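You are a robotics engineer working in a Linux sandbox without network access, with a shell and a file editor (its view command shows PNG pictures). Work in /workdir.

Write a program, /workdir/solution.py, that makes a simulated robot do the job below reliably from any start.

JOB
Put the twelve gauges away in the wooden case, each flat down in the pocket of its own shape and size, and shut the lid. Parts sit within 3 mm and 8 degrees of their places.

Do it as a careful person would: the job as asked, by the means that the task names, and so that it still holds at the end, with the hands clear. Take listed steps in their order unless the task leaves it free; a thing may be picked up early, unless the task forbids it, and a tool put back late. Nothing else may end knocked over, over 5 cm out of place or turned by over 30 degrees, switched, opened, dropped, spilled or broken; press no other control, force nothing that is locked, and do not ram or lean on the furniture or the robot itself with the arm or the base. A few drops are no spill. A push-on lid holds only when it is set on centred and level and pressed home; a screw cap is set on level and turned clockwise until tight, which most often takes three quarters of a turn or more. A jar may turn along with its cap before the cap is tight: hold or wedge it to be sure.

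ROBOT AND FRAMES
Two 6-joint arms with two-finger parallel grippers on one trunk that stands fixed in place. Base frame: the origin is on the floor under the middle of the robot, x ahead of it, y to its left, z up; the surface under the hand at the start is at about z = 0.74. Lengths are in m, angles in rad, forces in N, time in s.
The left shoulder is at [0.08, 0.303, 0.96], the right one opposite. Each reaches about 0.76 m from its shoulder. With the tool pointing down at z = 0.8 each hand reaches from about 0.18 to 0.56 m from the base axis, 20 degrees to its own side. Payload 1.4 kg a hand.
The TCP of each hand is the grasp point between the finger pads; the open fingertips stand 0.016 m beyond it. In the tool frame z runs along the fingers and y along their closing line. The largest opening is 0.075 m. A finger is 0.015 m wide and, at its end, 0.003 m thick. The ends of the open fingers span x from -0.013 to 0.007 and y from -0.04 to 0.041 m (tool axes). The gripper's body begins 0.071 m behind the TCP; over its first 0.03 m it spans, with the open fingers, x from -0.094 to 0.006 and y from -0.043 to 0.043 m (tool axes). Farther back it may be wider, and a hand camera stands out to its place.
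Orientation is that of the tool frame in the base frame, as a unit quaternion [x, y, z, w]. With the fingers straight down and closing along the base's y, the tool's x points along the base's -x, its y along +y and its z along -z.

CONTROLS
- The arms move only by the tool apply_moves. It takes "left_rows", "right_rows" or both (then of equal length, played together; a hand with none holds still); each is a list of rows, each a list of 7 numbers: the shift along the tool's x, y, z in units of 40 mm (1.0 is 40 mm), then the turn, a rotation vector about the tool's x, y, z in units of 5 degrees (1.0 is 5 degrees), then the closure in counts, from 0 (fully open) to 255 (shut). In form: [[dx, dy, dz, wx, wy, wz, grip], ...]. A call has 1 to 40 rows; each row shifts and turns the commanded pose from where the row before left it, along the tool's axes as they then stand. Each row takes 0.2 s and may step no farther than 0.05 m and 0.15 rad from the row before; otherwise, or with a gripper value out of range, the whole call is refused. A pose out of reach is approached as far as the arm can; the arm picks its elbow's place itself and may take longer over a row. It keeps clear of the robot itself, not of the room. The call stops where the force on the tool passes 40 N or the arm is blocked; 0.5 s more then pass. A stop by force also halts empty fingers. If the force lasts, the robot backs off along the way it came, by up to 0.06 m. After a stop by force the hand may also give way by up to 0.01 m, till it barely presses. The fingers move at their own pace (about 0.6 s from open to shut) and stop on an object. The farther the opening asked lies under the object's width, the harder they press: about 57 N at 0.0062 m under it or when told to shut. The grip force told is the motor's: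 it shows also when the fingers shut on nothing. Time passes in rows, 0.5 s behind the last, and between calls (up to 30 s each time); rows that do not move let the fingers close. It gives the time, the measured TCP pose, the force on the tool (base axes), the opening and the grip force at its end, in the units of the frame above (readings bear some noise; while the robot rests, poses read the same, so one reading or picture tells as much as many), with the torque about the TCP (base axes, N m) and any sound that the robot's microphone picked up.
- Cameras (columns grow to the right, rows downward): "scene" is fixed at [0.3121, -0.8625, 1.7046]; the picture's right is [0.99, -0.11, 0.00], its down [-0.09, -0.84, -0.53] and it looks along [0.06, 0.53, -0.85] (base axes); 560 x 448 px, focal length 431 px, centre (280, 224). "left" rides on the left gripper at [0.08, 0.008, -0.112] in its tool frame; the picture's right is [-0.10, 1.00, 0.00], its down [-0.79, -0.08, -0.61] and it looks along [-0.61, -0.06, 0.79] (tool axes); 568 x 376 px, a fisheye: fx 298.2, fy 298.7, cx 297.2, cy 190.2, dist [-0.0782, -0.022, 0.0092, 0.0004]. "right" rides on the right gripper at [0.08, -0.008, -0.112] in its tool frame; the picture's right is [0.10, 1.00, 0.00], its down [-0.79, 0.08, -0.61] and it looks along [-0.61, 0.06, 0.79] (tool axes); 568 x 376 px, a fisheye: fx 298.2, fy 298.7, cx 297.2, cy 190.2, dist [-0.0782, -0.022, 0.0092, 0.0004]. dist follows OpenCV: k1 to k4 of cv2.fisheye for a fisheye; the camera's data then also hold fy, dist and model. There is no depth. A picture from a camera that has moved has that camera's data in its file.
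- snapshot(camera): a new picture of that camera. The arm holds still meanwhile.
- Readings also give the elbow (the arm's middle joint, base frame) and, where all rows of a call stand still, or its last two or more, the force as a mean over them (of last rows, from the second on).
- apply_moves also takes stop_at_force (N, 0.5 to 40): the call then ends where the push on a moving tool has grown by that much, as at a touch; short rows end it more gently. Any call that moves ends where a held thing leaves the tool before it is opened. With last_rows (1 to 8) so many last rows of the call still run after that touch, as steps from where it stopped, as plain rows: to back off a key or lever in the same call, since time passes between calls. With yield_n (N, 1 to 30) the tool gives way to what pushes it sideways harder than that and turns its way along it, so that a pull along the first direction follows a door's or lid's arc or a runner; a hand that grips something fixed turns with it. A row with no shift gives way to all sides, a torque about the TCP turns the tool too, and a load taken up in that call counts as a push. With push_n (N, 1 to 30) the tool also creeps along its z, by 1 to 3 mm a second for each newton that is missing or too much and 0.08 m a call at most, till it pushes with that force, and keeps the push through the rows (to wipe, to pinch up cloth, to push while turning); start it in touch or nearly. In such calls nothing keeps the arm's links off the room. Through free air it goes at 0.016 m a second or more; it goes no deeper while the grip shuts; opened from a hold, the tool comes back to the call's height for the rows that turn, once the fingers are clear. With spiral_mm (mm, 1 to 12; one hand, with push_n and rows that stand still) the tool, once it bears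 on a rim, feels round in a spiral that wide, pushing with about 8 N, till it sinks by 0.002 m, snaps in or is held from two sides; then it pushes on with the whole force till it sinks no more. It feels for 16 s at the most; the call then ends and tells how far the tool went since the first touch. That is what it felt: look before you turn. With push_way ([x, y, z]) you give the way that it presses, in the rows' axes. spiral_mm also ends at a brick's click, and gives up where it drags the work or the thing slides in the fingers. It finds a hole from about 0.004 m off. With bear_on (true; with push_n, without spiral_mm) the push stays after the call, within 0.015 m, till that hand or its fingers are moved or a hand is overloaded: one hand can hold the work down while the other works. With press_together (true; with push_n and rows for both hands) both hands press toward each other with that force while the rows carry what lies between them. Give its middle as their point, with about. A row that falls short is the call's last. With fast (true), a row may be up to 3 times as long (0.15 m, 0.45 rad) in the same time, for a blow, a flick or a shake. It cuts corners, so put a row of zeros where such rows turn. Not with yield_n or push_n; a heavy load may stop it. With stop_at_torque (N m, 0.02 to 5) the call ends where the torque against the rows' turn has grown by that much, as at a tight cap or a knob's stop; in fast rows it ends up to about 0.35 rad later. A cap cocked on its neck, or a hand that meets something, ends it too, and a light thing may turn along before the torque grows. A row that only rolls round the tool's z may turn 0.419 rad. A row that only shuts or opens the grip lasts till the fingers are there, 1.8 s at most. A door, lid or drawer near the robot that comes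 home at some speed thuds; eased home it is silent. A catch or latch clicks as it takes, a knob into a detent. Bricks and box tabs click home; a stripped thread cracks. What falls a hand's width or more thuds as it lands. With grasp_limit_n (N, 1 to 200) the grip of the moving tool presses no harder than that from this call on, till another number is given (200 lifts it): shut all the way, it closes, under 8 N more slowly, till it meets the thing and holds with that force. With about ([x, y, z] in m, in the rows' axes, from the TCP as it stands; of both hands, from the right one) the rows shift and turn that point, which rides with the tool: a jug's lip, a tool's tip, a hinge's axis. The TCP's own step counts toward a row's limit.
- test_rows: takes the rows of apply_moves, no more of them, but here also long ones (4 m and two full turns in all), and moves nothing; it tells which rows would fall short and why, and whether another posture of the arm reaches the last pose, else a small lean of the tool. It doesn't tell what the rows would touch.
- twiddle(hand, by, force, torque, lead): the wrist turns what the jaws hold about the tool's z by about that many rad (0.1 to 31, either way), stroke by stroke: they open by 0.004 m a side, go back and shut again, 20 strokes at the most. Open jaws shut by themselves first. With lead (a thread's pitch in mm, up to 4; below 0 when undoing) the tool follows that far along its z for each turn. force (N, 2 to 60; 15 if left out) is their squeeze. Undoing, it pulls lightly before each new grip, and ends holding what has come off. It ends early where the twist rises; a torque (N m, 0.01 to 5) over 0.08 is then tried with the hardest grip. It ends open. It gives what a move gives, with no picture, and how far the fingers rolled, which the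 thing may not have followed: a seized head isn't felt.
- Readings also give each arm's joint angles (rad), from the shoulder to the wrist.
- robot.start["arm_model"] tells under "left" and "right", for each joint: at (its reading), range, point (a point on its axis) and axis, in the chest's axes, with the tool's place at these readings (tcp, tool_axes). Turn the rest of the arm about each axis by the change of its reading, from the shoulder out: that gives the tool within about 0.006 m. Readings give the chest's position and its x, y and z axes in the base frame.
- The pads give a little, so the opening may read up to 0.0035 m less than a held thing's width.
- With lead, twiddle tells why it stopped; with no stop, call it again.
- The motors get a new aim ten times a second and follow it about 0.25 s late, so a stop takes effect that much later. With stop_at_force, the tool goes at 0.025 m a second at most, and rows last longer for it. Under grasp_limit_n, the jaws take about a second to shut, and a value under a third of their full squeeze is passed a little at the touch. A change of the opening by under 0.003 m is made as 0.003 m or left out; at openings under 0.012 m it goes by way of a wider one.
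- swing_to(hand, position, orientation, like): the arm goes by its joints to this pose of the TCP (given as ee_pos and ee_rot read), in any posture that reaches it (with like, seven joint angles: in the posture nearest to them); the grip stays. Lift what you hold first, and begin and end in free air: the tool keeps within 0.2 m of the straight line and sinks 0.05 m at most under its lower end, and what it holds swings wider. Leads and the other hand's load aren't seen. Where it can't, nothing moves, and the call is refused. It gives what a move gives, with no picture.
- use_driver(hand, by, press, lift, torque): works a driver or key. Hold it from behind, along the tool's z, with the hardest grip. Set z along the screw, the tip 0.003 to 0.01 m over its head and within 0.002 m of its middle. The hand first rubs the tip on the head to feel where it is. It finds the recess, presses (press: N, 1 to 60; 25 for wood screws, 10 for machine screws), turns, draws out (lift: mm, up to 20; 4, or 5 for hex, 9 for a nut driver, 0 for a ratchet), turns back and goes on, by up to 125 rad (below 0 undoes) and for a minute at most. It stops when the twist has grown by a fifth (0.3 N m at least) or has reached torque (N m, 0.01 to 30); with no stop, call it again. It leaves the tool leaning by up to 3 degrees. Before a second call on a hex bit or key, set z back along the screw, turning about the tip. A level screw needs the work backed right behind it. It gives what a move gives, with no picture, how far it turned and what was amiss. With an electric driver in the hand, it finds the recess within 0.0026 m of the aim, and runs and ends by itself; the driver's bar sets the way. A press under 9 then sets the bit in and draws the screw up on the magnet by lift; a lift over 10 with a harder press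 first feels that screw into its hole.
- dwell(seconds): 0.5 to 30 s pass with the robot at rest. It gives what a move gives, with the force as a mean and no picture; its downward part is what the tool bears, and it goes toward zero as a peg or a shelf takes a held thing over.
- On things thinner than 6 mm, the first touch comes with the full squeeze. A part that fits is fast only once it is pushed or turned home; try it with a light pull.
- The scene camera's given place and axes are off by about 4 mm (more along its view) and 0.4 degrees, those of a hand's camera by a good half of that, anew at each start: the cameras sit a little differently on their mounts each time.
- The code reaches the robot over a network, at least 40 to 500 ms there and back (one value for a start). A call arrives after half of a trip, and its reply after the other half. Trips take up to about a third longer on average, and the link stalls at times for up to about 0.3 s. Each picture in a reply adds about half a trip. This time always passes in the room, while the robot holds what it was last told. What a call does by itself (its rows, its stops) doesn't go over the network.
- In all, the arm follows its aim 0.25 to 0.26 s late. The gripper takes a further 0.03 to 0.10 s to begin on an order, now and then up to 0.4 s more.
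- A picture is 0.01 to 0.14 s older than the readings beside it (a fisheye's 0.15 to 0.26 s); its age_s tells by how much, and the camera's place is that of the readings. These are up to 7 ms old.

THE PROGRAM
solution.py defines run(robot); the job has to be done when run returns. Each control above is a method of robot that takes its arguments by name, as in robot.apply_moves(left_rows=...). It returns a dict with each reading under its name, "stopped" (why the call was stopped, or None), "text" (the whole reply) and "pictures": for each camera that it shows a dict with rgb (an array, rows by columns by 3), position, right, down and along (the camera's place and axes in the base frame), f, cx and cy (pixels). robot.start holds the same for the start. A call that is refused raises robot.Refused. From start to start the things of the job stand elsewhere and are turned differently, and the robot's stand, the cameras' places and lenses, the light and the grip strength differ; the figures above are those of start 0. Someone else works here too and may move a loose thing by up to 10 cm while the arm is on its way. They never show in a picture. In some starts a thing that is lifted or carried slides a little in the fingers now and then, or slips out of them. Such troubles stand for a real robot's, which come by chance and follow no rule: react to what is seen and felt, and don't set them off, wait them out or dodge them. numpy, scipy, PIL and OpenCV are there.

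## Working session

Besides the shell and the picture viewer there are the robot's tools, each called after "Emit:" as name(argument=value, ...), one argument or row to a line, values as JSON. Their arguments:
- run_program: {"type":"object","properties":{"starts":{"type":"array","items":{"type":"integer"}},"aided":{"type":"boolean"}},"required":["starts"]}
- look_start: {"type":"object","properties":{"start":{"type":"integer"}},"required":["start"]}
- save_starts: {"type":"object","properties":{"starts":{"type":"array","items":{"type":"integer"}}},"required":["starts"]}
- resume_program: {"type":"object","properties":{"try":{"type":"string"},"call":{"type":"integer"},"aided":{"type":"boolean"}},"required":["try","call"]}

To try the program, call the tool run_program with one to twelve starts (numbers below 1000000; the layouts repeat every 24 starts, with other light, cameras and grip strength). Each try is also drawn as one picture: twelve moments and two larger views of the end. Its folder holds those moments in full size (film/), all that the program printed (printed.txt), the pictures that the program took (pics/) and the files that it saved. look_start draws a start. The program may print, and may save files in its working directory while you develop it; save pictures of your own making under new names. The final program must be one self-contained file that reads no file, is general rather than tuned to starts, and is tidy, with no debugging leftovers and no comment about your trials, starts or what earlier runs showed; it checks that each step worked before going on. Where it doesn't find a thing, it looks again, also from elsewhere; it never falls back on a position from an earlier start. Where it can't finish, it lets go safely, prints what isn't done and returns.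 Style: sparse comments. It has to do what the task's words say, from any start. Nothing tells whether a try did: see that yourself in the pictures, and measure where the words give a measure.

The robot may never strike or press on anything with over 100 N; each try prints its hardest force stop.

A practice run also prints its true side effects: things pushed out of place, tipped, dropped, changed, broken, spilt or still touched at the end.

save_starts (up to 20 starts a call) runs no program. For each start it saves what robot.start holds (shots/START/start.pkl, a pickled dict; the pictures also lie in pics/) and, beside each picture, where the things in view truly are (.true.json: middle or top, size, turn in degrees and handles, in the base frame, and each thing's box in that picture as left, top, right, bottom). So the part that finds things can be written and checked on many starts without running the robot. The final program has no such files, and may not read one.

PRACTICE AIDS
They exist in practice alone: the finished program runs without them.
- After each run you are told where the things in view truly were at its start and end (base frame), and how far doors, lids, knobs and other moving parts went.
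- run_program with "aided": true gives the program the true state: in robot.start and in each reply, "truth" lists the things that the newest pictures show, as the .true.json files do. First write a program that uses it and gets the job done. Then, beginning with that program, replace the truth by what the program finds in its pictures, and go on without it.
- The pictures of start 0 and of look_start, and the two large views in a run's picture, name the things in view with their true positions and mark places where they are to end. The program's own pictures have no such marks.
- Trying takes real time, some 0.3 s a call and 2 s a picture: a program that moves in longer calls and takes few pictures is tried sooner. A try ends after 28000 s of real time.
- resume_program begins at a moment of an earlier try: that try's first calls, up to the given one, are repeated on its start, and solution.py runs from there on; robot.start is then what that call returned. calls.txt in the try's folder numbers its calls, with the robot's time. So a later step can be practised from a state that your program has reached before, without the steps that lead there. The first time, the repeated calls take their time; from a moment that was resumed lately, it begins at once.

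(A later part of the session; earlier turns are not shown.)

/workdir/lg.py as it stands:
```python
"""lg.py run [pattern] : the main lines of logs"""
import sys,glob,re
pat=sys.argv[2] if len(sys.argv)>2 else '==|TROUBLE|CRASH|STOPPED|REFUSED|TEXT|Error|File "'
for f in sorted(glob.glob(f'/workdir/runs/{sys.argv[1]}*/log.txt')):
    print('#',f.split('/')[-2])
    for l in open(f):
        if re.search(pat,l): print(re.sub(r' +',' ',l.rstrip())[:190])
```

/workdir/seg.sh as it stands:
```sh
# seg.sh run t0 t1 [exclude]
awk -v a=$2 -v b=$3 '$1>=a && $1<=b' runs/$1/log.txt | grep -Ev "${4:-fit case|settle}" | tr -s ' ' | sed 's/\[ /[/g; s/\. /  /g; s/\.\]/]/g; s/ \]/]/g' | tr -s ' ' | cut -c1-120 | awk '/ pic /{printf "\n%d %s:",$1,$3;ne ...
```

```bash
cd /workdir && cat src/d_vision.py
```

```text
# ---------------------------------------------------------------- pictures

TABLE_COLOUR = np.array([160, 172, 180], np.float32)
# z, back edge and thickness of a finger at its sections
FINGER = ((0.015, -0.004, 0.003), (-0.011, -0.023, 0.0075), (-0.048, -0.049, 0.023), (-0.064, -0.058, 0.0255))


def hand_hulls(side, opening):
    half = opening / 2
    sections = [corners((back, half, z), (0.006, half + thick, z)) for z, back, thick in FINGER]
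    finger = [np.vstack(pair) for pair in zip(sections, sections[1:])]
    rack = corners((-0.03, half - 0.033, -0.074), (0.006, half + 0.025, -0.064)) * [1, side, 1]
    body = corners((-0.04, -0.043, -0.11), (-0.001, 0.043, -0.07))
    return finger + [part * [1, -1, 1] for part in finger] + [rack, body]


def camera_pose(data):
    T = shift(*data["position"])
    T[:3, :3] = Rotation.from_matrix(np.array([data["right"], data["down"], data["along"]]).T).as_matrix()
    return T


def sample(image, pixels):
    table = pixels.reshape(len(pixels), -1, 2).astype(np.float32)
    return cv2.remap(image, table, None, cv2.INTER_LINEAR).reshape(pixels.shape[:-1] + image.shape[2:])


def disc(radius):
    return cv2.getStructuringElement(cv2.MORPH_ELLIPSE, (2 * radius + 1, 2 * radius + 1))


def is_felt(c):
    return (c[..., 0] > 2.1 * c[..., 1] + 3) & (c[..., 1] - c[..., 2] < 0.1 * c[..., 0] + 2)


def is_table(c):
    r, g, b = np.moveaxis(c / TABLE_COLOUR, -1, 0)
    return (b > 0.87 * r) & (b > 0.92 * g) & (r + b > 1.83 * g) & (g > 0.4)


class Picture:
    def __init__(self, camera, data):
        self.camera = camera
        self.rgb = data["rgb"].astype(np.float32)
        self.focal = np.array([data["f"], data.get("fy", data["f"])])
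        self.centre = np.array([data["cx"], data["cy"]]) - 0.5
        self.dist = data.get("dist")
        self.pose = camera_pose(data)
        rows, columns = np.indices(self.rgb.shape[:2])
        self.clear = np.zeros(rows.shape, np.uint8)
        self.clear[2:-2, 2:-2] = 1
        if self.dist is not None:
            self.clear[np.hypot(columns - self.centre[0], rows - self.centre[1]) > 0.955 * data["f"]] = 0

    def edges(self):
        return edge_maps(self)

    def bend(self, angle):
        if self.dist is None:
            return np.tan(np.minimum(angle, 1.3))
        return angle * np.polyval([*self.dist[::-1], 1], np.minimum(angle, 1.4) ** 2)

    def project(self, points):
        across = norm(points[..., :2]) + 1e-12
        scale = self.bend(np.arctan2(across, points[..., 2])) / across
        return points[..., :2] * scale[..., None] * self.focal + self.centre

    def pixels(self, points):
        return self.project(carry(inv(self.pose), points))

    def ground(self, pixels, height):
        """Where the rays through pixels meet a level plane."""
        across = (pixels - self.centre) / self.focal
        angles = np.linspace(0, 1.3, 400)
        angle = np.interp(norm(across), self.bend(angles), angles)[..., None]
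        rays = np.concatenate([unit(across) * np.sin(angle), np.cos(angle)], -1) @ self.pose[:3, :3].T
        return self.pose[:3, 3] + rays * (height - self.pose[2, 3]) / np.minimum(rays[..., 2:], -1e-3)

    def balance(self):
        """Take out cast and exposure, going by the pale table top ahead of the robot."""
        pixels = self.pixels(np.stack(grid(np.arange(0.22, 0.8, 0.01), np.arange(-0.55, 0.5, 0.01), TABLE), -1))[None]
        colours = sample(cv2.blur(self.rgb, (5, 5)), pixels)[sample(self.clear, pixels) > 0]
        colours = colours[(colours[:, 2] > 0.7 * colours[:, 0]) & (colours[:, 2] > 60)]
        if len(colours) > 100:
            self.rgb *= TABLE_COLOUR / np.median(colours[colours[:, 2] >= np.median(colours[:, 2])], 0)

    def without(self, hulls, margin=3):
        """Mask of the clear pixels outside the given convex bodies."""
        hidden = np.zeros_like(self.clear)
        for hull in hulls:
            local = carry(inv(self.pose), hull)
            local = local[local[:, 2] > -0.3 * norm(local)]
            if len(local) > 2:
                cv2.fillConvexPoly(hidden, cv2.convexHull(self.project(local).round().astype(np.int32)), 1)
        return self.clear & (1 - cv2.dilate(hidden, disc(margin)))


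# ---------------------------------------------------------------- edge models
# A row holds a piece's middle, half its span, the colour step from its left to its right (zero: any) and a weight.

ANY, TO_LIGHT, TO_FELT = np.array([[0, 0, 0], [0.4, 0.4, 0.4], [1, -0.7, 0]])
TO_WOOD, TO_TABLE, TO_FRAME = np.array([[-0.3, 1, 0], [-0.3, 0, 1], [0.6, -0.4, -0.8]])


def pieces(starts, ends, length, step=ANY, weights=1.0):
    counts = np.maximum(np.round(norm(ends - starts) / length), 1).astype(int) * (np.asarray(weights) > 0)
    which = np.repeat(np.arange(len(starts)), counts)
    span = (ends - starts)[which] / counts[which, None]
    place = np.arange(len(which)) - (np.cumsum(counts) - counts)[which] + 0.5
    return np.c_[starts[which] + place[:, None] * span, 0.42 * span, np.tile(step, (len(which), 1)),
                 np.broadcast_to(weights, len(starts))[which]]


def raised(outline, z):
    return np.c_[outline, np.full(len(outline), z)]


def loop(outline, z, length, step=ANY, weights=1.0):
    return pieces(raised(outline, z), raised(np.roll(outline, -1, 0), z), length, step, weights)


def widened(outline, by):
    after = normals_of(outline)
    before = np.roll(after, 1, 0)
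    return outline + by * (before + after) / (1 + np.sum(before * after, 1))[:, None]


def open_hand_edges(side):
    inner = [[-36.8, 38.6, -24], [-28.6, 38.6, -10], [-11.3, 38.6, 14]]
    outer = [[6, 41.1, 12], [6, 45.15, -11], [6, 52.15, -28], [6, 58.9, -44]]
    rack, heel = [[6, 11.5, -63.8], [6, 25.5, -63.8]], [[0, 66, -60], [-20, 66, -60]]
    body = [[-1, 1, -70.7], [-1, 21, -70.7]]
    lines = [(np.array(line) * [1, s, 1])[::s] / 1000
             for s, more in ((side, [rack]), (-side, [heel, body])) for line in [inner, outer] + more]
    return np.vstack([pieces(line[1:], line[:-1], 0.003, TO_LIGHT, 0.3) for line in lines])


LABELS = np.array([
    [-116.38, -85.03, 7.29, 5.66], [-103.31, -85.53, 13.65, 4.45], [-30.65, -85.06, 16.32, 5.61],
    [-12.42, -85.52, 14.29, 4.47], [36.53, -85.08, 6.24, 5.78], [49.42, -85.52, 14.31, 4.5],
    [115.86, -84.92, 14.73, 6.13], [-112.46, -39.03, 37.9, 5.57], [-26.15, -33.63, 28.93, 5.55],
    [45.83, -28.05, 29.04, 5.6], [115.95, -26.24, 36.82, 5.58], [-112.39, 43.79, 38.67, 4.84],
    [-36.2, 47.28, 38.73, 5.74], [36.02, 50.46, 38.9, 5.73], [114.02, 48.94, 36.14, 5.95]]) / 1000
FELT = rectangle(0.31284, 0.19234)


def pocket_outline(gauge):
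    outline = gauge.outline * (0.89 if gauge.shape == "ball" else 1.0)
    return widened(outline, PLAY - 0.00005) * (1.006 if gauge.round else 1.0) + gauge.pocket


FELT_EDGES = loop(FELT, -0.0001, 0.012, TO_WOOD)
INSERT_EDGES = np.vstack(
    [loop(pocket_outline(gauge), INSERT, 0.008, TO_FELT) for gauge in GAUGES]
    + [loop(polygon(gauge.bore - 0.0027, 14)[::-1] + gauge.pocket, INSERT, 0.008, TO_FELT)
       for gauge in GAUGES if gauge.bore]
    + [loop(rectangle(*box[2:])[::-1] + box[:2], -0.0013, 0.01, TO_WOOD, 0.5) for box in LABELS])


def case_edges(eye):
    outline = rectangle(0.3298, 0.2098)
    facing = np.sum(normals_of(outline) * (eye[:2] - outline), 1) > 0
    return np.vstack([FELT_EDGES, INSERT_EDGES, loop(outline, -0.0005, 0.012, TO_TABLE, ~facing * [1, 1, 0, 1]),
                      loop(rectangle(0.329, 0.209), -0.0293, 0.012, TO_TABLE, 0.3 * facing)])


def prism_edges(outline, low, high, eye, length, smooth=False):
    """Outline pieces count in full, those between two visible faces by half."""
    squareness = np.sum(normals_of(outline) * (eye[:2] - outline), 1) / norm(eye)
    facing, plain = squareness > 0, squareness > 0.12
    parts = [loop(outline, z, length, ANY, np.where(facing, 0.5 * plain, 1) if seen else 1.0 * facing)
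             for z, seen in ((high, eye[2] > high), (low, eye[2] < low))]
    upright = (facing != np.roll(facing, 1)) + (0 if smooth else 0.5) * (plain & np.roll(plain, 1))
    return np.vstack(parts + [pieces(raised(outline, low), raised(outline, high), length, ANY, upright)])


def gauge_edges(gauge, eye):
    if gauge.shape == "ball":
        sight = eye - [0, 0, gauge.radius]
        near = gauge.radius / norm(sight)
        across = unit(np.cross(sight, [0.01, 0.02, 1]))
        axes = np.array([across, np.cross(unit(sight), across), unit(sight)])
        rim = gauge.radius * (raised(polygon(1.003 * np.sqrt(1 - near ** 2), 32), near) @ axes + [0, 0, 1])
        return pieces(rim, np.roll(rim, -1, 0), 1.0)
    outline = widened(gauge.outline, -BEVEL) * (1.006 if gauge.round else 1)
    edges = prism_edges(outline, BEVEL, gauge.height - BEVEL, eye, 0.006, gauge.round)
    if gauge.shape == "vee":
        groove = np.array([[[x, y, 0.028], [x, 0, 0.0172]] for x in (-0.022, 0.022) for y in (-0.011, 0.011)])
        open_to_eye = eye[2] - 0.0172 > np.sign(groove[:, 0, 1]) * eye[1]
        edges = np.vstack([edges[(edges[:, 2] < 0.027) | (np.abs(edges[:, 1]) > 0.011)],
                           pieces(groove[:, 0], groove[:, 1], 0.006, ANY, 0.7 * open_to_eye)])
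    if gauge.bore:
        bore = polygon(1.006 * gauge.bore, 24)
        through = norm(bore + (eye[:2] - bore) * gauge.height / eye[2]) < gauge.bore - 0.002
        edges = np.vstack([edges, loop(bore, gauge.height, 1.0, ANY, 0.5), loop(bore, 0, 1.0, ANY, 0.7 * through)])
    return edges


def edges_above(gauge, pose, height, eye):
    edges = gauge_edges(gauge, eye)
    return edges[carry(pose, edges[:, :3])[:, 2] > height]


BALL = np.vstack([raised(polygon(np.cos(angle), 12), np.sin(angle)) for angle in np.arange(-3, 4) / 2])


def gauge_hull(gauge):
    if gauge.shape == "ball":
        return gauge.radius * (BALL + [0, 0, 1])
    return np.vstack([raised(gauge.outline, 0), raised(gauge.outline, gauge.height)])


def lid_edges(eye):
    """The outline of the frame, of its window and of its tab."""
    parts = [prism_edges(rectangle(0.05, 0.017) - [0, 0.2205], 0.011, 0.017, eye, 0.01)]
    for size, sense in (((0.33, 0.21), -1), ((0.313, 0.193), 1)):
        outline = rectangle(*size) - [0, 0.107]
        wall_seen = sense * np.sum(normals_of(outline) * (eye[:2] - outline), 1) < 0
        for z, face_seen in ((0.0, eye[2] < 0), (0.04, eye[2] > 0.04)):
            edges = loop(outline, z, 0.012, sense * np.sign(eye[2] - z) * TO_FRAME, 1.0 * (wall_seen != face_seen))
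            other_face = edges[:, :3] + (eye - edges[:, :3]) * (0.04 - 2 * z) / (eye[2] - z)
            parts.append(edges[(sense < 0) | (inset(outline, other_face) > 0)])
    return np.vstack(parts)


def lid_hulls():
    outline = raised(rectangle(0.321, 0.201) - [0, 0.107], 0.02)
    rails = pieces(outline, np.roll(outline, -1, 0), 0.055)
    halves = np.abs(rails[:, 3:6]) * 1.2 + [0.0045, 0.0045, 0.02]
    return [corners(at - half, at + half) for at, half in zip(rails[:, :3], halves)] + [corners(*TAB_BOX)]


# ---------------------------------------------------------------- fitting

def edge_frames(picture, T, edges):
    """Pixels, normals and half spans of pieces, and how each moves along its normal with the pose."""
    points = edges[:, :3]
    pixels = picture.project(carry(T, points + 1e-5 * np.eye(4, 3)[:, None]))
    slopes = (pixels[:3] - pixels[3]) / 1e-5
    spans = np.einsum("kni,nk->ni", slopes, edges[:, 3:6])
    normals = unit(spans)[:, ::-1] * [-1, 1]
    pull = np.einsum("kni,ni->nk", slopes, normals)
    return pixels[3], normals, spans, np.c_[pull, np.cross(points, pull)]


def find_steps(picture, mask, edges, pixels, normals, spans, reach):
    """For each piece: how far off the best colour step lies, how clear it is, and whether it could be seen."""
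    offsets = np.arange(-reach - 2, reach + 2.01, 0.5)
    across = pixels[:, None] + offsets[:, None] * normals[:, None]
    spots = across[:, :, None] + np.linspace(-1, 1, 7)[:, None] * spans[:, None, None]
    colour = sample(picture.rgb, spots).mean(2)
    free = sample(mask, spots[:, 4:-4, ::3]).min(2) > 0
    change = colour[:, 4:] - colour[:, :-4]
    rise = np.where(edges[:, 6:9].any(1)[:, None], np.einsum("nkc,nc->nk", change, edges[:, 6:9]),
                    0.6 * norm(2 * change - change.mean(2, keepdims=True)))
    peak = rise[:, 2:-2]
    strength = peak / (3 + 0.05 * colour[:, 4:-4].max(2)) * ((peak >= rise[:, 1:-3]) & (peak > rise[:, 3:-1]) & free)
    best = np.argmax(np.minimum(strength, 3 + 0.1 * strength) * (strength > 0.8)
                     * np.exp(-(offsets[4:-4] / reach) ** 2), 1)
    rows = np.arange(len(edges))
    before, at, after = (rise[rows, best + k] for k in (1, 2, 3))
    clarity = np.clip((strength[rows, best] - 0.8) / 1.5, 0, 1)
    found = offsets[best + 4] + 0.25 * (before - after) / np.minimum(before - 2 * at + after, -1e-6)
    visible = free[:, free.shape[1] // 2]
    return found * (clarity > 0), clarity * visible, visible


@dataclass
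class Fit:
    deviation: np.ndarray
    root: np.ndarray
    evidence: np.ndarray
    matched: float
    visible: float

    @property
    def share(self):
        return self.matched / max(self.visible, 1e-9)

    @property
    def score(self):
        return self.matched - 0.35 * self.visible


def by_score(candidate):
    return candidate.score


def fit_edges(picture, mask, model, T, prior, reaches, deviation=np.zeros(6)):
    """Move a model, expected at T in the camera with covariance `prior`, onto the picture's edges."""
    stiffness = np.linalg.inv(prior + 1e-12 * np.eye(6))
    for reach in reaches:
        now = T @ from_vector(deviation)
        edges = model(inv(now)[:3, 3])
        pixels, normals, spans, J = edge_frames(picture, now, edges)
        found, clarity, visible = find_steps(picture, mask, edges, pixels, normals, spans, reach)
        step = np.zeros(6)
        for tolerance in reach * np.array([0.8, 0.5, 0.35, 0.3, 0.3]):
            weights = 2 * clarity * edges[:, 9] / (1 + ((found - J @ step) / tolerance) ** 2) ** 2
            information = J.T @ (J * weights[:, None])
            step = np.linalg.solve(information + stiffness, J.T @ (weights * found) - stiffness @ deviation)
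        deviation = to_vector(from_vector(deviation) @ from_vector(step))
    misses = found - J @ step
    root = np.linalg.cholesky(information + 1e-3 * np.eye(6)).T
    evidence = root @ deviation + np.linalg.solve(root.T, J.T @ (weights * misses))
    return Fit(deviation, root, evidence, np.sum(edges[:, 9] * (clarity > 0.1) * (np.abs(misses) < 1.0)),
               np.sum(edges[:, 9] * visible))


def felt_votes(picture, mask):
    """+1 on the red insert, below zero on what cannot be it, 0 where the view is blocked."""
    smooth = cv2.GaussianBlur(picture.rgb, (0, 0), 1)
    felt = cv2.morphologyEx(is_felt(smooth).astype(np.uint8), cv2.MORPH_OPEN, disc(1))
    felt = cv2.morphologyEx(felt, cv2.MORPH_CLOSE, disc(7)) > 0
    return (np.where(felt, 1, np.where(is_table(smooth), -1, -0.4)) * mask).astype(np.float32)


def fit_felt(picture, votes, T, prior, deviation):
    """Rough pose of the case from the border of the red region."""
    stiffness = np.linalg.inv(prior + 1e-12 * np.eye(6))
    for reach in (60, 40, 25, 14):
        pixels, normals, _, J = edge_frames(picture, T @ from_vector(deviation), FELT_EDGES)
        offsets = np.arange(-reach, reach + 1)
        profile = sample(votes, pixels[:, None] + offsets[:, None] * normals[:, None])
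        best, rows = np.clip(np.argmax(np.cumsum(profile, 1), 1), 4, 2 * reach - 4), np.arange(len(J))
        sure = (profile[rows, best - 2] > 0.5) & (profile[rows, best + 2] < -0.2) & (profile[rows, best + 4] < -0.2)
        step = np.zeros(6)
        for tolerance in reach * np.array([1, 0.5, 0.25, 0.15]):
            weights = 0.1 * sure / (1 + ((offsets[best] - J @ step) / tolerance) ** 2) ** 2
            step = np.linalg.solve(J.T @ (J * weights[:, None]) + stiffness,
                                   J.T @ (weights * offsets[best]) - stiffness @ deviation)
        deviation = to_vector(from_vector(deviation) @ from_vector(step))
    return deviation


CELL = 0.005
FLOOR = np.stack(np.meshgrid(np.arange(0.0, 1.1, CELL), np.arange(-1.0, 1.0, CELL), indexing="ij"), -1)


def seen_from_above(picture, image, height):
    return sample(image, picture.pixels(np.dstack([FLOOR, np.full(FLOOR.shape[:2], height)])))


def guess_case(votes):
    """Pose of the case, but for a half turn, from votes on the plane of its rim."""
    best = -np.inf, None
    cells = np.stack(np.meshgrid(*[np.arange(-40, 41) * CELL] * 2, indexing="ij"), -1)
    for yaw in np.radians(np.arange(0, 180, 4)):
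        inside = np.all(np.abs(cells @ rot(2, yaw)[:2, :2]) < FELT[2], -1).astype(np.float32)
        score = cv2.filter2D(votes, -1, inside, borderType=cv2.BORDER_CONSTANT)
        if score.max() > best[0]:
            best = score.max(), flat(*FLOOR.reshape(-1, 2)[score.argmax()], RIM, yaw)
    return best[1]
```

```bash
cd /workdir && cat src/e_scene.py
```

```text
# ---------------------------------------------------------------- what is where

@dataclass(eq=False)
class Find:
    """Something on the table, with the evidence for each gauge that it may be."""
    votes: dict
    poses: dict
    weight: float = 0.0
    sharpest: float = 0.0

    @property
    def best(self):
        return max(self.votes, key=self.votes.get)

    @property
    def place(self):
        return self.poses[self.best][:3, 3]

    def add(self, matches, weight):
        for match in {match.gauge: match for match in reversed(matches)}.values():
            self.votes[match.gauge] = self.votes.get(match.gauge, 0) + weight * match.score
            if weight > 0.7 * self.sharpest or match.gauge not in self.poses:
                self.poses[match.gauge] = match.pose
        self.weight += weight
        self.sharpest = max(0.8 * self.sharpest, weight)


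class Scene:
    def __init__(self, robot):
        self.robot = robot
        self.belief = Belief()
        self.arms = {name: Arm(robot, name, self.belief) for name in SIDES}
        self.mounts, self.finger_fits = {}, dict.fromkeys(SIDES, 0)
        self.finds, self.lying, self.certain, self.seated, self.held = [], {}, set(), set(), None
        self.lost, self.fallen = {}, {}
        self.table_votes, self.covered = np.zeros((2, *FLOOR.shape[:2]))
        self.table, self.open_view = None, {}
        pictures = robot.start["pictures"]
        self.belief.put("scene camera", camera_pose(pictures["scene"]), [0.003, 0.003, 0.006, 0.005, 0.005, 0.005])
        for name, arm in self.arms.items():
            self.mounts[name] = inv(forward(arm.side, arm.reading)) @ camera_pose(pictures[name])
            self.belief.put(arm.camera, self.mounts[name], [0.0014, 0.0014, 0.0028, 0.004, 0.004, 0.004], name)
        for name in ("case", "room"):
            self.belief.put(name, np.eye(4), np.zeros(6))
        self.belief.put("lid", lid_frame(LID_OPEN), [0, 0, 0, 0.04, 0, 0], "case")

    @property
    def case(self):
        return self.belief.pose("case")

    @property
    def lid_angle(self):
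        lid = self.belief.value["lid"]
        return np.arctan2(lid[1, 2], lid[1, 1])

    @property
    def unseated(self):
        return [gauge for gauge in GAUGES if gauge not in self.seated]

    def poses(self, case):
        return self.lying | {gauge: case @ gauge.seat for gauge in GAUGES if gauge in self.seated}

    def solids(self, but=(), case=None, lid_angle=None):
        """The obstacles as they are, or as they would be with the case or its lid moved."""
        case = self.case if case is None else case
        lowered = up(INSERT * any(gauge in self.fallen for gauge in but)) @ case
        return [*case_solids(lowered, self.lid_angle if lid_angle is None else lid_angle), self.walls()] + [
            Solid(pose, gauge.box, gauge.round) for gauge, pose in self.poses(case).items() if gauge not in but]

    def gauge_hulls(self, but=()):
        poses = self.poses(self.case) | ({self.held: self.belief.pose("gauge")} if self.held else {})
        return [carry(pose, gauge_hull(gauge)) for gauge, pose in poses.items() if gauge not in but]

    def lid_hulls(self):
        return list(carry(self.belief.pose("lid"), np.array(lid_hulls())))

    def case_hulls(self):
        tiles = [corners((x - 0.055, y - 0.0525, -0.032), (x + 0.055, y + 0.0525, 0))
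                 for x in (-0.11, 0, 0.11) for y in (-0.0525, 0.0525)]
        return list(carry(self.case, np.array(tiles))) + self.lid_hulls()

    def snap(self, camera):
        if camera in self.arms:
            self.arms[camera].settle()
        return self.develop(camera, self.robot.snapshot(camera=camera)["pictures"][camera])

    def develop(self, camera, data):
        picture = Picture(camera + " camera", data)
        hulls = []
        for name, arm in self.arms.items():
            if name == camera:
                self.belief.read(name, inverse(arm.side, picture.pose @ inv(self.mounts[name])))
                if arm.opening > WIDE - 0.0005 and self.finger_fits[name] < 2:
                    self.track_fingers(picture, arm)
                hulls += [carry(arm.pose, part) for part in hand_hulls(arm.side, arm.opening)]
            else:
                hulls += [at + size * BALL for at, size in zip(*arm_balls(arm.side, arm.q, arm.opening))]
        if camera == "scene":
            hulls += [solid.corners() for solid in TRUNK]
        picture.pose = self.belief.pose(picture.camera)
        picture.clear = picture.without(hulls)
        picture.balance()
        if camera in self.arms and (camera not in self.open_view or self.arms[camera].opening > WIDE - 0.002):
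            self.open_view[camera] = copy.copy(picture)
        return picture

    def expect(self, picture, name):
        T, H = self.belief.relative(name, picture.camera)
        return T, H @ self.belief.P @ H.T

    def calibrated(self, picture):
        return np.trace(self.expect(picture, "case")[1][3:, 3:]) < 0.03 ** 2

    def accept(self, picture, name, fit, slack=np.zeros((6, 6))):
        H = self.belief.relative(name, picture.camera)[1]
        room = self.belief.pose("room")
        self.belief.correct(fit.root @ H, fit.evidence, np.eye(6) + fit.root @ slack @ fit.root.T)
        picture.pose = self.belief.pose(picture.camera)
        drift = self.belief.pose("room") @ inv(room)
        for poses in [self.lying, self.fallen] + [find.poses for find in self.finds]:
            poses.update({gauge: drift @ pose for gauge, pose in poses.items()})

    def track_fingers(self, picture, arm):
        edges = open_hand_edges(arm.side)
        fit = fit_edges(picture, picture.clear, lambda eye: edges, *self.expect(picture, arm.name), (18, 10, 6, 3, 2))
        if fit.share > 0.8:
            self.accept(picture, arm.name, fit)
            self.finger_fits[arm.name] += 1

    def fit_case(self, picture, doubt=np.zeros(6)):
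        T, prior = self.expect(picture, "case")
        prior = prior + np.diag(doubt ** 2)
        mask = picture.without(self.gauge_hulls() + self.lid_hulls())
        fit = fit_edges(picture, mask, case_edges, T, prior, (8, 4, 2.5, 2))
        if fit.share < 0.7 and fit.visible > 30:
            votes = felt_votes(picture, picture.clear)
            count = 16 if doubt.any() else 4
            firsts = np.random.default_rng(0).multivariate_normal(np.zeros(6), prior, count)
            for first in firsts * np.minimum(np.c_[:count] / 2, 1):
                rough = fit_felt(picture, votes, T, prior, first)
                again = fit_edges(picture, picture.clear, case_edges, T, prior, (8, 6, 4, 2.5, 2), rough)
                fit = max(fit, again, key=lambda f: f.matched * f.share)
                if fit.share > 0.7:
                    break
        return fit

    def track_case(self, picture):
        fit = self.fit_case(picture)
        good = fit.matched > 35 and fit.share > 0.5
        if not good and fit.visible > 150:
            fit = self.fit_case(picture, on_table(0.04, 0.15))
            good = fit.matched > 100 and fit.share > 0.55
            self.belief.loosen("case", on_table(0.04, 0.15) * good)
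        if good:
            self.accept(picture, "case", fit)
        return good

    def find_case(self, pictures):
        guess = guess_case(sum(seen_from_above(p, felt_votes(p, p.clear), RIM) for p in pictures))
        scores = []
        for pose in (guess, guess @ rot(2, np.pi)):
            self.belief.put("case", pose, on_table(0.03, 0.15))
            scores.append(sum(self.fit_case(picture).matched for picture in pictures))
        self.belief.put("case", guess @ rot(2, np.pi * np.argmax(scores)), on_table(0.03, 0.15))
        self.belief.put("room", np.eye(4), np.zeros(6), "case")
        self.belief.attach("room", None)
        return any([self.track_case(picture) for picture in pictures])

    def track_lid(self, picture, doubt=0.0):
        """Measure the lid's angle, which may have changed by up to `doubt`."""
        T, prior = self.expect(picture, "lid")
        count, angle = int(30 + 300 * min(doubt, 0.8)), self.lid_angle
        firsts = 1.3 * RANDOM.multivariate_normal(np.zeros(6), prior, count)
        firsts[:, 3] += angle - np.linspace(max(angle - doubt, 0), min(angle + doubt, LID_OPEN), count)
        prior[3, 3] += doubt ** 2
        fit = functools.partial(fit_edges, picture, picture.clear, lid_edges, T, prior)
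        rough = sorted((fit((6,), first) for first in [np.zeros(6), *firsts]), key=by_score)
        best = max((fit((4, 2.5, 2), f.deviation) for f in rough[-8:]),
                   key=lambda f: f.score - 500 * max(abs(angle - f.deviation[3] - LID_OPEN / 2) - LID_OPEN / 2 - 0.02, 0))
        good = best.matched > 25 and best.share > 0.35
        if good:
            self.belief.loosen("lid", [0, 0, 0, doubt, 0, 0])
            self.accept(picture, "lid", best, np.diag(np.square([0.001] * 3 + [0.006] * 3)))
        return good

    def level(self, point):
        """The height of what a thing at this place lies on."""
        if inset(rectangle(0.33, 0.21), carry(inv(self.case), point[None])[0]) < 0:
            return TABLE
        return RIM + (INSERT if self.lid_angle > 0.3 else LID_BOX[1][2])

    def gauge_fitter(self, picture, gauge, pose):
        eye, level = picture.pose[:3, 3], self.level(gauge.middle(pose))
        hulls = self.gauge_hulls([gauge, REST]) + (self.case_hulls() if level == TABLE else self.lid_hulls())
        mask = picture.without([hull for hull in hulls if norm(hull - eye).min() < norm(pose[:3, 3] - eye)
                                and hull[:, 2].max() > pose[2, 3] + 0.005 and not self.held])
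        sunk = level + 0.001 if TABLE < level > pose[2, 3] + 0.003 else 0
        return functools.partial(fit_edges, picture, mask, functools.partial(edges_above, gauge, pose, sunk),
                                 inv(picture.pose) @ pose)

    def track_gauge(self, picture, gauge):
        """Fit a gauge where it is expected or, failing that, some strides away."""
        pose, prior = self.belief.pose("gauge"), self.expect(picture, "gauge")[1]
        fit = self.gauge_fitter(picture, gauge, pose)
        best, doubt = fit(prior, (5, 3, 2, 1.5)), 0
        strides, steps, lead = np.c_[0.0045 * pose[:2, :3], np.zeros((2, 3))], grid(range(-2, 3), range(-2, 3)), 0.15
        if self.held:
            swivel = adjoint(inv(self.belief.value["gauge"]) @ shift(*PINCH))[:, 4] * 0.12 * (gauge.shape != "ball")
            strides, steps, lead = np.array([[*-0.004 * pose[2, :3], 0, 0, 0], swivel]), grid(range(3), range(-2, 3)), 0.3
        if best.share < 1 - lead:
            wider = 4 * strides.T @ strides
            rough = sorted((fit(prior + wider, (6,), first) for first in np.column_stack(steps) @ strides), key=by_score)
            far = max((fit(prior + wider, (4, 2, 1.5), f.deviation) for f in rough[-5:]), key=by_score)
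            if far.share > best.share + lead and far.score > best.score:
                best, doubt = far, wider
        good = best.share > 0.5 and best.matched > 5
        if good:
            self.belief.loosen("gauge", doubt)
            sight = (inv(pose) @ picture.pose)[:3, 3]
            slack = np.diag(np.square([0.0002] * 3 + [0.025, 0.025, 0.012]))
            slack[:3, :3] += 0.02 ** 2 * np.outer(sight, sight)
            self.accept(picture, "gauge", best, slack)
        return good

    def sits_in_pocket(self, picture, gauge):
        self.belief.put("gauge", gauge.seat, on_table(0.001, 0.02 * (not gauge.round), 0.0004), "case")
        fit = self.gauge_fitter(picture, gauge, self.case @ gauge.seat)(self.expect(picture, "gauge")[1], (5, 3, 2, 1.5))
        log('  SITS', gauge.name, '%.2f %d' % (fit.share, fit.visible), fit.deviation * 1e3, true_offset(gauge, gauge.seat))
        return fit.share > 0.52

    def leeway(self, gauge, pose):
        """Covariance of a lying gauge's pose; on the open table it lies flat."""
        beside_case = Solid(self.case, CASE_BOX).distance(gauge.middle(pose)) < gauge.radius
        free = beside_case or self.level(gauge.middle(pose)) > TABLE
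        rise = 0.005 if free else 0.003 * (gauge.shape == "ball" and pose[2, 3] > TABLE + 0.004)
        turns = np.array([0.15 * free, 0.15 * free, 0.1 * (not gauge.round or pose[2, 2] < 0.5)]) * (gauge.shape != "ball")
        root = adjoint(inv(pose) @ shift(*gauge.middle(pose))) * [0.004, 0.004, rise, *turns]
        return root @ root.T

    def seek(self, picture, gauge, spot):
        """Look around a spot for a dropped gauge, which may lie anyhow."""
        hulls = self.gauge_hulls([gauge]) + self.lid_hulls() * int(self.lid_angle > 0.3)
        finishes = finish_maps(picture).clip(0, 0.3) - felt_map(picture)
        evidence = gauge_evidence(picture, picture.without(hulls), finishes)
        start = shift(*spot[:2], self.level(spot))
        near_case = Solid(self.case, CASE_BOX).distance(start[:3, 3]) < 0.06
        reach = int(min(0.11 * picture.focal[0] / norm((picture.pose - start)[:3, 3]), 135))
        loose = np.array([(layer + cv2.dilate(layer, disc(3))) / 2 + 0.15 * (layer != 0) for layer in evidence], np.float32)
        matches = [match_gauge(picture, loose, gauge, start @ pose, reach) for pose in attitudes(gauge, near_case)]
        found = []
        for match in sorted(matches, key=by_score)[-20:]:
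            middle = gauge.middle(match.pose)
            moved = picture.ground(picture.pixels(middle[None])[0], middle[2] - start[2, 3] + self.level(middle))
            pose = match_gauge(picture, loose, gauge, shift(*moved - middle) @ match.pose, 5).pose
            fit = self.gauge_fitter(picture, gauge, pose)(2 * self.leeway(gauge, pose), (7, 5, 3, 2, 1.5))
            match = match_gauge(picture, evidence, gauge, pose @ from_vector(fit.deviation), 1)
            match.score *= 1 + 0.15 * (match.pose[2, 2] > 0.99)
            log('    seek %.2f %.2f %.5f' % (fit.share, match.share, match.score), match.pose[2, :3], gauge.middle(match.pose) * 1e3)
            if fit.share > 0.55 and match.share > 0.28:
                found.append(match)
        return max(found, key=by_score).pose if found else None

    def adopt(self, gauge, pose):
        """Take note of how a dropped gauge has been found to lie."""
        self.forget(gauge, pose[:3, 3])
        off = inv(self.case @ gauge.seat) @ pose
        turn = wrap(yaw_of(off), 2 * np.pi / gauge.turns) * (not gauge.round)
        if norm(off[:2, 3]) < 0.003 and off[2, 3] < 0.004 and off[2, 2] > 0.995 and abs(turn) < 0.1:
            self.seated.add(gauge)
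        elif pose[2, 2] > 0.995 and pose[2, 3] < TABLE + 0.004:
            self.remember(gauge, flat(*pose[:2, 3], TABLE, yaw_of(pose)))
        else:
            self.lying[gauge] = self.fallen[gauge] = pose
            self.certain.add(gauge)

    def lose(self, gauge, place):
        self.forget(gauge, place)
        self.seated.discard(gauge)
        self.lost[gauge] = place
        self.distrust(place, 1.0 if gauge.round else 0.3)

    def look(self, camera):
        picture = self.snap(camera)
        self.track_case(picture)
        if self.held and self.belief.parent["gauge"] == camera:
            self.belief.loosen("gauge", [0.0003, 0.0003, 0.0005] + [0.003] * 3)
            self.track_gauge(picture, self.held)
        return picture

    def map_table(self, picture, mask):
        smooth = cv2.blur(picture.rgb, (3, 3))
        votes = np.where(is_table(smooth), smooth[..., 2] > 0.7 * TABLE_COLOUR[2], -0.7) * mask
        eye = picture.pose[:3, 3]
        steep = norm(FLOOR - eye[:2]) < 2 * (eye[2] - TABLE)
        self.table_votes += seen_from_above(picture, votes.astype(np.float32), TABLE) * steep
        region = cv2.morphologyEx((self.table_votes > 0.3).astype(np.uint8), cv2.MORPH_OPEN, disc(3))
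        labels = cv2.connectedComponents(region)[1]
        beside_case = labels[(norm(FLOOR - self.case[:2, 3]) < 0.25) & (labels > 0)]
        if len(beside_case):
            hull = cv2.convexHull(FLOOR[np.isin(labels, beside_case)].astype(np.float32))
            self.table = cv2.approxPolyDP(hull, 0.005, True)[:, 0].astype(float)

    def walls(self):
        """Walls may stand just beyond the table and the robot's own space."""
        around = [pose[:2, 3] + polygon(0.06, 6) for pose in self.lying.values()]
        floor = np.vstack([self.table, corners((-0.25, -0.42), (0.35, 0.42)), *around]).astype(np.float32)
        return Walls(widened(cv2.convexHull(floor)[:, 0].astype(float), 0.06))

    def survey(self, picture):
        """Bring the list of things on the table up to date with a picture."""
        picture.pose = self.belief.pose(picture.camera)
        if not self.calibrated(picture):
            return
        mask = picture.without(self.case_hulls() + self.gauge_hulls(self.lying.keys() - self.fallen.keys()))
        self.map_table(picture, mask)
        self.covered = np.maximum(self.covered, view_quality(picture, mask, FLOOR.reshape(-1, 2)).reshape(self.covered.shape))
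        busy = (picture.edges[0] > 0.9) & mask
        rows, columns = np.nonzero(busy)
        self.finds = [find for find in self.finds if not seen_bare(picture, mask, busy, find)]
        busy[rows, columns] = inset(self.table, picture.ground(np.c_[columns, rows], TABLE)) > 0.012
        wanted = [gauge for gauge in (*GAUGES, REST) if gauge not in {*self.seated, *self.fallen, self.held}]
        for matches in recognise(picture, gauge_evidence(picture, mask, finish_maps(picture)), busy, wanted):
            best = matches[0]
            near = [find for find in self.finds if (find.best is REST) == (best.gauge is REST)
                    and norm(find.place[:2] - best.pose[:2, 3]) < max(0.024, best.gauge.radius)]
            if not near:
                self.finds.append(Find({}, {}))
            shape = silhouette(picture, best.gauge, best.pose)
            visible = mask[shape].sum() / (shape.sum() + 1)
            weight = best.share * visible ** 4 / max(norm((picture.pose - best.pose)[:3, 3]), 0.15) * picture.focal[0]
            (near or self.finds)[-1].add(matches, weight / 1000)
        self.name_finds(wanted)

    def name_finds(self, wanted):
        votes = np.array([[find.votes.get(gauge, 0) / (find.weight + 0.1) for gauge in wanted] for find in self.finds])
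        self.lying, self.certain = dict(self.fallen), set(self.fallen)
        for row, column in zip(*linear_sum_assignment(votes.reshape(-1, len(wanted)), True)):
            if votes[row, column] > 0.7 * votes[row].max():
                self.lying[wanted[column]] = self.finds[row].poses[wanted[column]]
                if self.finds[row].weight > 0.35:
                    self.certain.add(wanted[column])

    def remember(self, gauge, pose):
        self.finds.append(Find({gauge: 1.0}, {gauge: pose}, 1.0))
        self.lying[gauge] = pose
        self.certain.add(gauge)

    def forget(self, gauge, place):
        self.finds = [find for find in self.finds if find.best is REST or norm((find.place - place)[:2]) > 0.024]
        for known in (self.lying, self.fallen, self.lost):
            known.pop(gauge, None)
        self.certain.discard(gauge)

    def distrust(self, place, radius):
        self.covered[norm(FLOOR - place[:2]) < radius] = 0


def view_quality(picture, mask, spots):
    """From 0 to 1: how well a gauge at each spot on the table would show."""
    points = raised(spots, TABLE + 0.012)
    sight = picture.pose[:3, 3] - points
    scale = picture.focal[0] / norm(sight)
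    u, v = np.clip(picture.pixels(points), 0, np.array(mask.shape[::-1]) - 1).astype(int).T
    room = cv2.distanceTransform(mask, cv2.DIST_L2, 3)[v, u] / scale
    return np.clip(room / 0.015 - 0.6, 0, 1) * np.clip(scale * unit(sight)[:, 2] / 700, 0, 1)


def seen_bare(picture, mask, busy, find):
    shape = cv2.dilate(silhouette(picture, find.best, find.poses[find.best]).astype(np.uint8), disc(3)) > 0
    return shape.sum() > 250 and mask[shape].mean() > 0.85 and busy[shape].sum() < 0.5 * np.sqrt(shape.sum())
```

```bash
cd /workdir && ./seg.sh 016_start11 660 1130 | cut -c1-200 | grep -v settle | head -90
```

```text
664 64: SITS medium gauge block 0.91 22 [0.6 0 -0.1 0 0 -2.9] [-0.4 0.2 0 ] == short gauge block left tilt -12 cost 2.5 None cpu 60 mem 139/2482 extra 0 !sr 28mm 1deg TEXT the left forearm leant on so
679 65: fit gauge 11/15 [-2.3 -4.2 0.1 -1.2 0.3 34.5] TROUBLE something holds the hand up @<lambda>>stow>transfer>pick>take>close_in TEXT the left forearm leant on something, up to 14 N == short gauge
691 66: fit gauge 25/28 [-0.1 0 -0.6 0.1 1.1 4.8]
698 67: fit gauge 21/28 [-0.2 -0.1 -1 0.8 1.6 -1.3] miss [0.3 -1 1.7 3 4.5 3 ] grip -0.6999999999999993
715 68: fit gauge 15/16 [0.1 0.9 0.3 5.3 2.6 -0.4]
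722 69: fit gauge 14/15 [0.1 0.2 0.6 8 0.1 -0.5] rehearsal [1.1 0.3 0.8 9 -2.8 0.5] pushed [-1.6 6.1] pushed [-0.5 5.6]
734 70: down 0 [1 0.3 5.3 9 -2.7 -2.9] [0 0 0] False 0.15 [0.3 -0.9] pushed [-8.6 4.5] pushed [-0.6 4 ]
747 71: down 1 [0.4 0.3 -0.5 4.6 -7.8 0.6] [-0.9 0.1 0 ] False 0.99 [-0.7 0.8]
755 72: SITS short gauge block 0.90 19 [0.1 0.4 -0 -0 -0 0.8] [-0.9 0.1 0 ] == vee block right tilt -16 cost 2.0 None cpu 62 mem 187/2406 extra 1 !sr 33mm 1deg
768 73: fit gauge 36/36 [-0 0.2 0.3 0.5 0.1 -4.6]
777 74: fit gauge 38/39 [0.7 -0.1 1 -1.8 -0.2 -1.6] miss [-1 2.5 -2.2 -1.4 -5.7 1.5]
783 75: fit gauge 38/39 [-0.1 0.2 0.4 -0.1 0.3 -1.9] miss [0.5 -0.3 2.1 3.2 4.2 -0.3]
789 76: fit gauge 38/39 [0.2 0 0.4 -0.3 0 0.3] miss [-0.6 0.7 -1.9 -7.2 -1.9 3.5] grip -0.09999999999999593
801 77: fit gauge 22/25 [-0.2 0.2 -0.3 3.9 0.4 -0.9]
808 78: fit gauge 18/25 [0.1 -0.2 -0.4 0.1 1.1 0.4] rehearsal [-0.7 0.8 -0.1 1.7 1.9 -1.2] pushed [-1 6.6] pushed [-0.5 6.1]
820 79: down 0 [0.4 -2.4 8.6 -11.3 -4.2 1.5] [0.8 -1.5 10 ] False 0.00 [0.3 -0.1] pushed [-6.2 -0.3]
830 80: down 1 [-0.3 -0.1 -0.1 -7.5 -0.8 -1.9] [0 0.6 0 ] True 1.00 [0.1 -0.1]
839 81: SITS vee block 0.81 28 [0.7 0 -0.1 0 0.1 0.9] [-0 -0.6 0 ] == small master sphere left tilt 0 cost 3.7 None cpu 66 mem 202/2337 extra 1 !sr 33mm 1deg
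849 82: fit gauge 32/32 [0.8 -0.1 -3.2 -0.8 6.6 -0.2]
857 83: fit gauge 31/32 [2.9 0.5 -0.6 -0 -2.7 0.4] miss [-2.7 0.1 -2.1 2 -4.6 2.5]
863 84: fit gauge 32/32 [-0.1 0.1 -1.1 -0.3 2.7 0.1] miss [-1.1 0.5 0.9 1.1 -2 0.1] grip -1.400000000000002
882 85: fit gauge 11/17 [-0.1 -0.5 -0.1 0 -0 0 ]
891 86: fit gauge 15/17 [-0.7 -0.4 0.8 0 -0 0 ] rehearsal [-1.7 -0.1 -3.5 -2.1 10.2 2.3] pushed [-5.9 -1.8]
901 87: down 0 [3.1 1.6 3.9 7.9 -15.8 1.7] [0.6 0.1 4.9] False 0.03 [0.2 0.6]
911 88: SITS small master sphere 1.00 24 [1.3 0.7 0.2 0.1 -0 -0 ] [0.6 0.1 -0.1] == medium master sphere left tilt 0 cost 5.5 None cpu 69 mem 202/2346 extra 1 !mms 14mm 0deg !sr 33mm 1deg
926 89: fit gauge 30/32 [8.5 -10.4 0.8 -0.9 -1.6 -0.6] STOPPED call 372 stopped in row 17 (left hand): the force on the tool passed its limit at 40 N (the readings are TROUBLE stopped in row 17 (left 
941 90: fit gauge 27/32 [8.7 -9 -0.7 0.5 0.8 -0.4] STOPPED call 379 stopped in row 32 (left hand): the force on the tool passed its limit at 40 N (the readings are TROUBLE stopped in row 32 (left hand
969 91: fit gauge 32/32 [-0.2 0.2 0.3 0.6 0.2 0.1]
976 92: fit gauge 31/32 [-0.5 -0.5 0.5 1.1 -0 0.2] miss [0.6 -0.1 1.2 0.4 6.3 3 ] grip -1.3000000000000025
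991 93: fit gauge 19/19 [-0.9 0.1 1.3 0 -0 -0 ]
998 94: fit gauge 19/19 [-0.6 -0 1.2 0 -0.1 0 ] rehearsal [0.7 1.8 0.9 4 -3.9 -1.1]
1005 95: down 0 [-0 -0.8 3.7 -2.6 0.9 2.7] [-0.5 0.2 4.1] False 0.62 [0 0]
1015 96: SITS large master sphere 1.00 32 [-0.1 -0.4 0 0 0 0 ] [-0.5 0.2 0.1] == medium master sphere left tilt 0 cost 11.4 None cpu 79 mem 209/2303 extra 1 !mms 14mm 0deg !sr 33mm 1deg
1034 97: fit gauge 26/32 [9.7 -10.4 -1.1 1 1.5 -0.3] STOPPED call 412 stopped in row 12 (left hand): the force on the tool passed its limit at 40 N (the readings are TROUBLE stopped in row 12 (left ha
1049 98: fit gauge 26/32 [8.6 -10.3 0 -0.1 -0.8 -0.5] STOPPED call 419 stopped in row 34 (left hand): the force on the tool passed its limit at 40 N (the readings are TROUBLE stopped in row 34 (left h
1069 99: fit gauge 26/32 [9.4 -9.7 -0.6 0.3 0.4 -0.4] STOPPED call 426 stopped in row 23 (left hand): the force on the tool passed its limit at 40 N (the readings are TROUBLE stopped in row 23 (left h
1085 100: fit gauge 26/32 [9 -9.9 -0.2 0 -0.4 -0.5]
1097 101: fit gauge 25/26 [9.4 -2.7 -0.9 0.5 1.8 -0 ] miss [-5.2 9.9 -0 5.9 13.1 5.5]
1103 102: fit gauge 30/32 [0.1 -1.9 -0.2 0 0.6 -0.3] miss [-4.1 4.4 -0.5 27.9 19.1 2.2]
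1110 103: fit gauge 30/32 [1.5 -0.8 0.2 -0.2 -2.1 0.4] miss [-3.3 0.5 -1.1 38.5 27 -9.6]
1117 104: fit gauge 30/32 [0.5 -0.7 -0.4 0.1 -0.1 0.1] miss [-3.1 2.4 -1.9 35.4 27.9 -11.3] STOPPED call 446 stopped in row 2 (left hand): the force on the tool passed its limit at 40 N (the readings 
```

```bash
cd /workdir && cat dev/hook.py dev/r1.py; python3 lg.py 016 'TEXT' | cut -c1-200; python3 lg.py 015 'TEXT' | cut -c1-200; cat runs/016_start11/printed.txt; ls runs/016_start11
```

```text
import pickle as _pk, copy as _copy, time as _time, traceback as _tb, os as _os
cv2.setNumThreads(1)
np.set_printoptions(linewidth=220,suppress=True,precision=1)
_LOG=[None,0.0,0,None]
def log(*a):
    if _LOG[0] is None: _LOG[0]=open('log.txt','w')
    print('%6.1f'%_LOG[1],*a,file=_LOG[0],flush=True)
class Spy:
    def __init__(s,robot):
        s.r=robot;s.start=robot.start;s.Refused=robot.Refused;s.truth={};s.n=0;s.f=open('calls.pkl','wb');s.see(robot.start);_LOG[3]=s;_pk.dump(('start',{},robot.start),s.f)
    def see(s,r):
        for t in r.get('truth') or []: s.truth[t['name']]=t
        if 't' in r: _LOG[1]=r['t']
    def __getattr__(s,k):
        def f(**kw):
            s.n+=1
            if _LOG[1]>LIMIT[0] or len(_TR)>LIMIT[1]: raise SystemError('cut off')
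            try: r=getattr(s.r,k)(**kw)
            except s.Refused as e: log('REFUSED',k,str(e)[:200]);raise
            s.see(r);s.last=r;_pk.dump((k,kw,{a:b for a,b in r.items() if a!='pictures'}),s.f);s.f.flush()
            if r.get('stopped'): log('STOPPED call',s.n,r['stopped'])
            for l in r['text'].split('\n'):
                if k!='snapshot' and l and not l.startswith(('t:','left_','right_','chest','left joints','right joints','stops so','hardest press','stopped in')): log('TEXT',l[:200])
            return r
        return f
_snap=Scene.develop
def _spysnap(self,camera,data=None):
    data=data or self.robot.snapshot(camera=camera)['pictures'][camera]
    _LOG[2]+=1;_os.makedirs('st',exist_ok=True)
    r=self.robot;self.robot=None
    for a in self.arms.values(): a.robot=None
    _pk.dump(dict(cam=camera,data=data,truth=dict(r.truth),call=r.n,belief=vars(self.belief),arms={n:{k:v for k,v in vars(a).items() if k!='belief'} for n,a in self.arms.items()},
        lying={g.name:p for g,p in self.lying.items()},seated=[g.name for g in self.seated],held=self.held and self.held.name,table=self.table,finds=[({g.name:v for g,v in f.votes.items()},{g.name:v for g,v in f.poses.items()},f.weight,f.sharpest) for f in self.finds],tv=self.table_votes.astype(np.float16),ff=dict(self.finger_fits)),open('st/%03d.pkl'%_LOG[2],'wb'))
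    self.robot=r
    for a in self.arms.values(): a.robot=r
    log('   pic',_LOG[2],camera,'call',r.n)
    return _snap(self,camera,data)
Scene.develop=_spysnap
_acc=Scene.accept
def _spyacc(self,picture,name,fit,*a):
    log('     fit',name,'%d/%d'%(fit.matched,fit.visible),fit.deviation*1e3);return _acc(self,picture,name,fit,*a)
Scene.accept=_spyacc
def true_pose(g):
    t=_LOG[3].truth.get(g.name)
    return t and flat(*t['centre'][:2],t['centre'][2]-g.height/2,np.radians(t['yaw'])*(not g.round))
def true_case():
    c=_LOG[3].truth['gauge case'];return flat(*c['centre'][:2],RIM,np.radians(c['yaw']))
LIMIT=[2000,14];_TR=[]
def where(t):
    _TR.append(t);return str(t)[:70]+' @'+'>'.join(f.name for f in _tb.extract_tb(t.__traceback__)[1:])
ab=lambda g:''.join(w[0] for w in g.name.split())
def true_offset(g,seat):
    return true_pose(g) is not None and 'gauge case' in _LOG[3].truth and to_vector(inv(true_case()@seat)@true_pose(g))[:3]*1e3
def report(S):
    for g in S.unseated+[REST]:
        Q=true_pose(g)
        if g not in S.lying: out.append('-'+ab(g));continue
        if Q is None: continue
        Q=S.case@inv(true_case())@Q;d=norm((Q-S.lying[g])[:3,3])*1e3;y=0 if g.round else abs(np.degrees(wrap(yaw_of(Q)-yaw_of(S.lying[g]),2*np.pi/g.turns)))
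        if d>12 or y>10: out.append('!%s %.0fmm %.0fdeg'%(ab(g),d,y))
    return ' '.join(out)
_run=run;_J=[];_ji=Job.__init__
def _jinit(s,r): _ji(s,r);_J.append(s)
Job.__init__=_jinit
def run(robot):
    try: _run(Spy(robot))
    except Exception: log('CRASH',_tb.format_exc());print('CRASH',len(_J[0].scene.seated))
    J=_J[0];log('== end',len(J.scene.seated),np.degrees(J.scene.lid_angle),report(J.scene))
# 016_start1
 81.5 TEXT left hand out of reach, approached as far as the arm can: row 4 (row 4: the arm would meet the robot's body; short by 0.005 m and 0.0 rad)
 969.2 TEXT left hand out of reach, approached as far as the arm can: row 4 (row 4: the arm would meet the robot's body; short by 0.007 m and 0.0 rad)
# 016_start11
 80.1 TEXT heard: thud
 84.3 TEXT right hand out of reach, approached as far as the arm can: row 9 (row 9: the arm would meet the robot's body; short by 0.003 m and 0.0 rad)
 677.9 TEXT the left forearm leant on something, up to 14 N
 679.3 TEXT the left forearm leant on something, up to 11 N
 681.6 TEXT the left forearm leant on something, up to 14 N
1218.2 TEXT heard: thud
# 016_start15
# 016_start17
# 016_start23
# 016_start4
 988.2 TEXT left hand out of reach, approached as far as the arm can: row 1 (row 1: the arm can't take that pose from this posture; short by 0.012 m and 0.017 rad)
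1424.4 TEXT heard: thud
# 016_start43
# 016_start45
 395.7 TEXT right hand out of reach, approached as far as the arm can: row 1 (row 1: the arm is stretched; short by 0.0 m and 0.052 rad)
1951.6 TEXT heard: thud
# 016_start6
 136.6 TEXT heard: thud
 140.1 TEXT left hand out of reach, approached as far as the arm can: row 6 (row 6: the arm would meet the robot's body; short by 0.003 m and 0.0 rad)
1103.0 TEXT heard: thud
# 016_start9
# 015_start0
# 015_start14
# 015_start19
# 015_start2
# 015_start21
 349.2 TEXT right hand out of reach, approached as far as the arm can: row 1 (row 1: the arm is stretched; short by 0.0 m and 0.052 rad)
1326.6 TEXT heard: thud
# 015_start22
 315.1 TEXT right hand out of reach, approached as far as the arm can: row 5 (row 5: the arm would meet the robot's body; short by 0.003 m and 0.0 rad)
 366.6 TEXT heard: thud
1360.5 TEXT heard: thud
# 015_start3
1581.7 TEXT heard: thud
# 015_start5
All twelve gauges are in their pockets and the lid is shut.
calls.pkl
calls.txt
film
film.png
log.txt
pics
printed.txt
solution.py
st
```

```bash
cd /workdir && cat tv.py | head -40; python3 tv.py 016_start11 64 65 89 90 >/dev/null 2>&1; ls -la v/m.png
```

```text
"""tv.py run k.. : pictures with true (green) and believed (red) things"""
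from dv import *
ims=[]
for a in sys.argv[1:]:
    if '_' in a: run=a;continue
    S,p=load(run,int(a));im=p.rgb.clip(0,255).astype(np.uint8)[...,::-1].copy();cv2.putText(im,run+' '+a,(4,14),0,.45,(0,255,255))
    for g in (*GAUGES,REST):
        for P,c in ((tpose(S.d,g),(0,255,0)),(S.lying.get(g),(0,0,255))):
            if P is not None:
                for q in p.pixels(carry(P,gauge_edges(g,(inv(P)@p.pose)[:3,3])[::2,:3])): cv2.circle(im,np.round(q).astype(int),1,c,-1)
    ims.append(im)
mont(ims,min(3,len(ims)),'v/m.png')
-rw-r--r-- 1 agent agent 1158501 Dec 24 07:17 v/m.png
```

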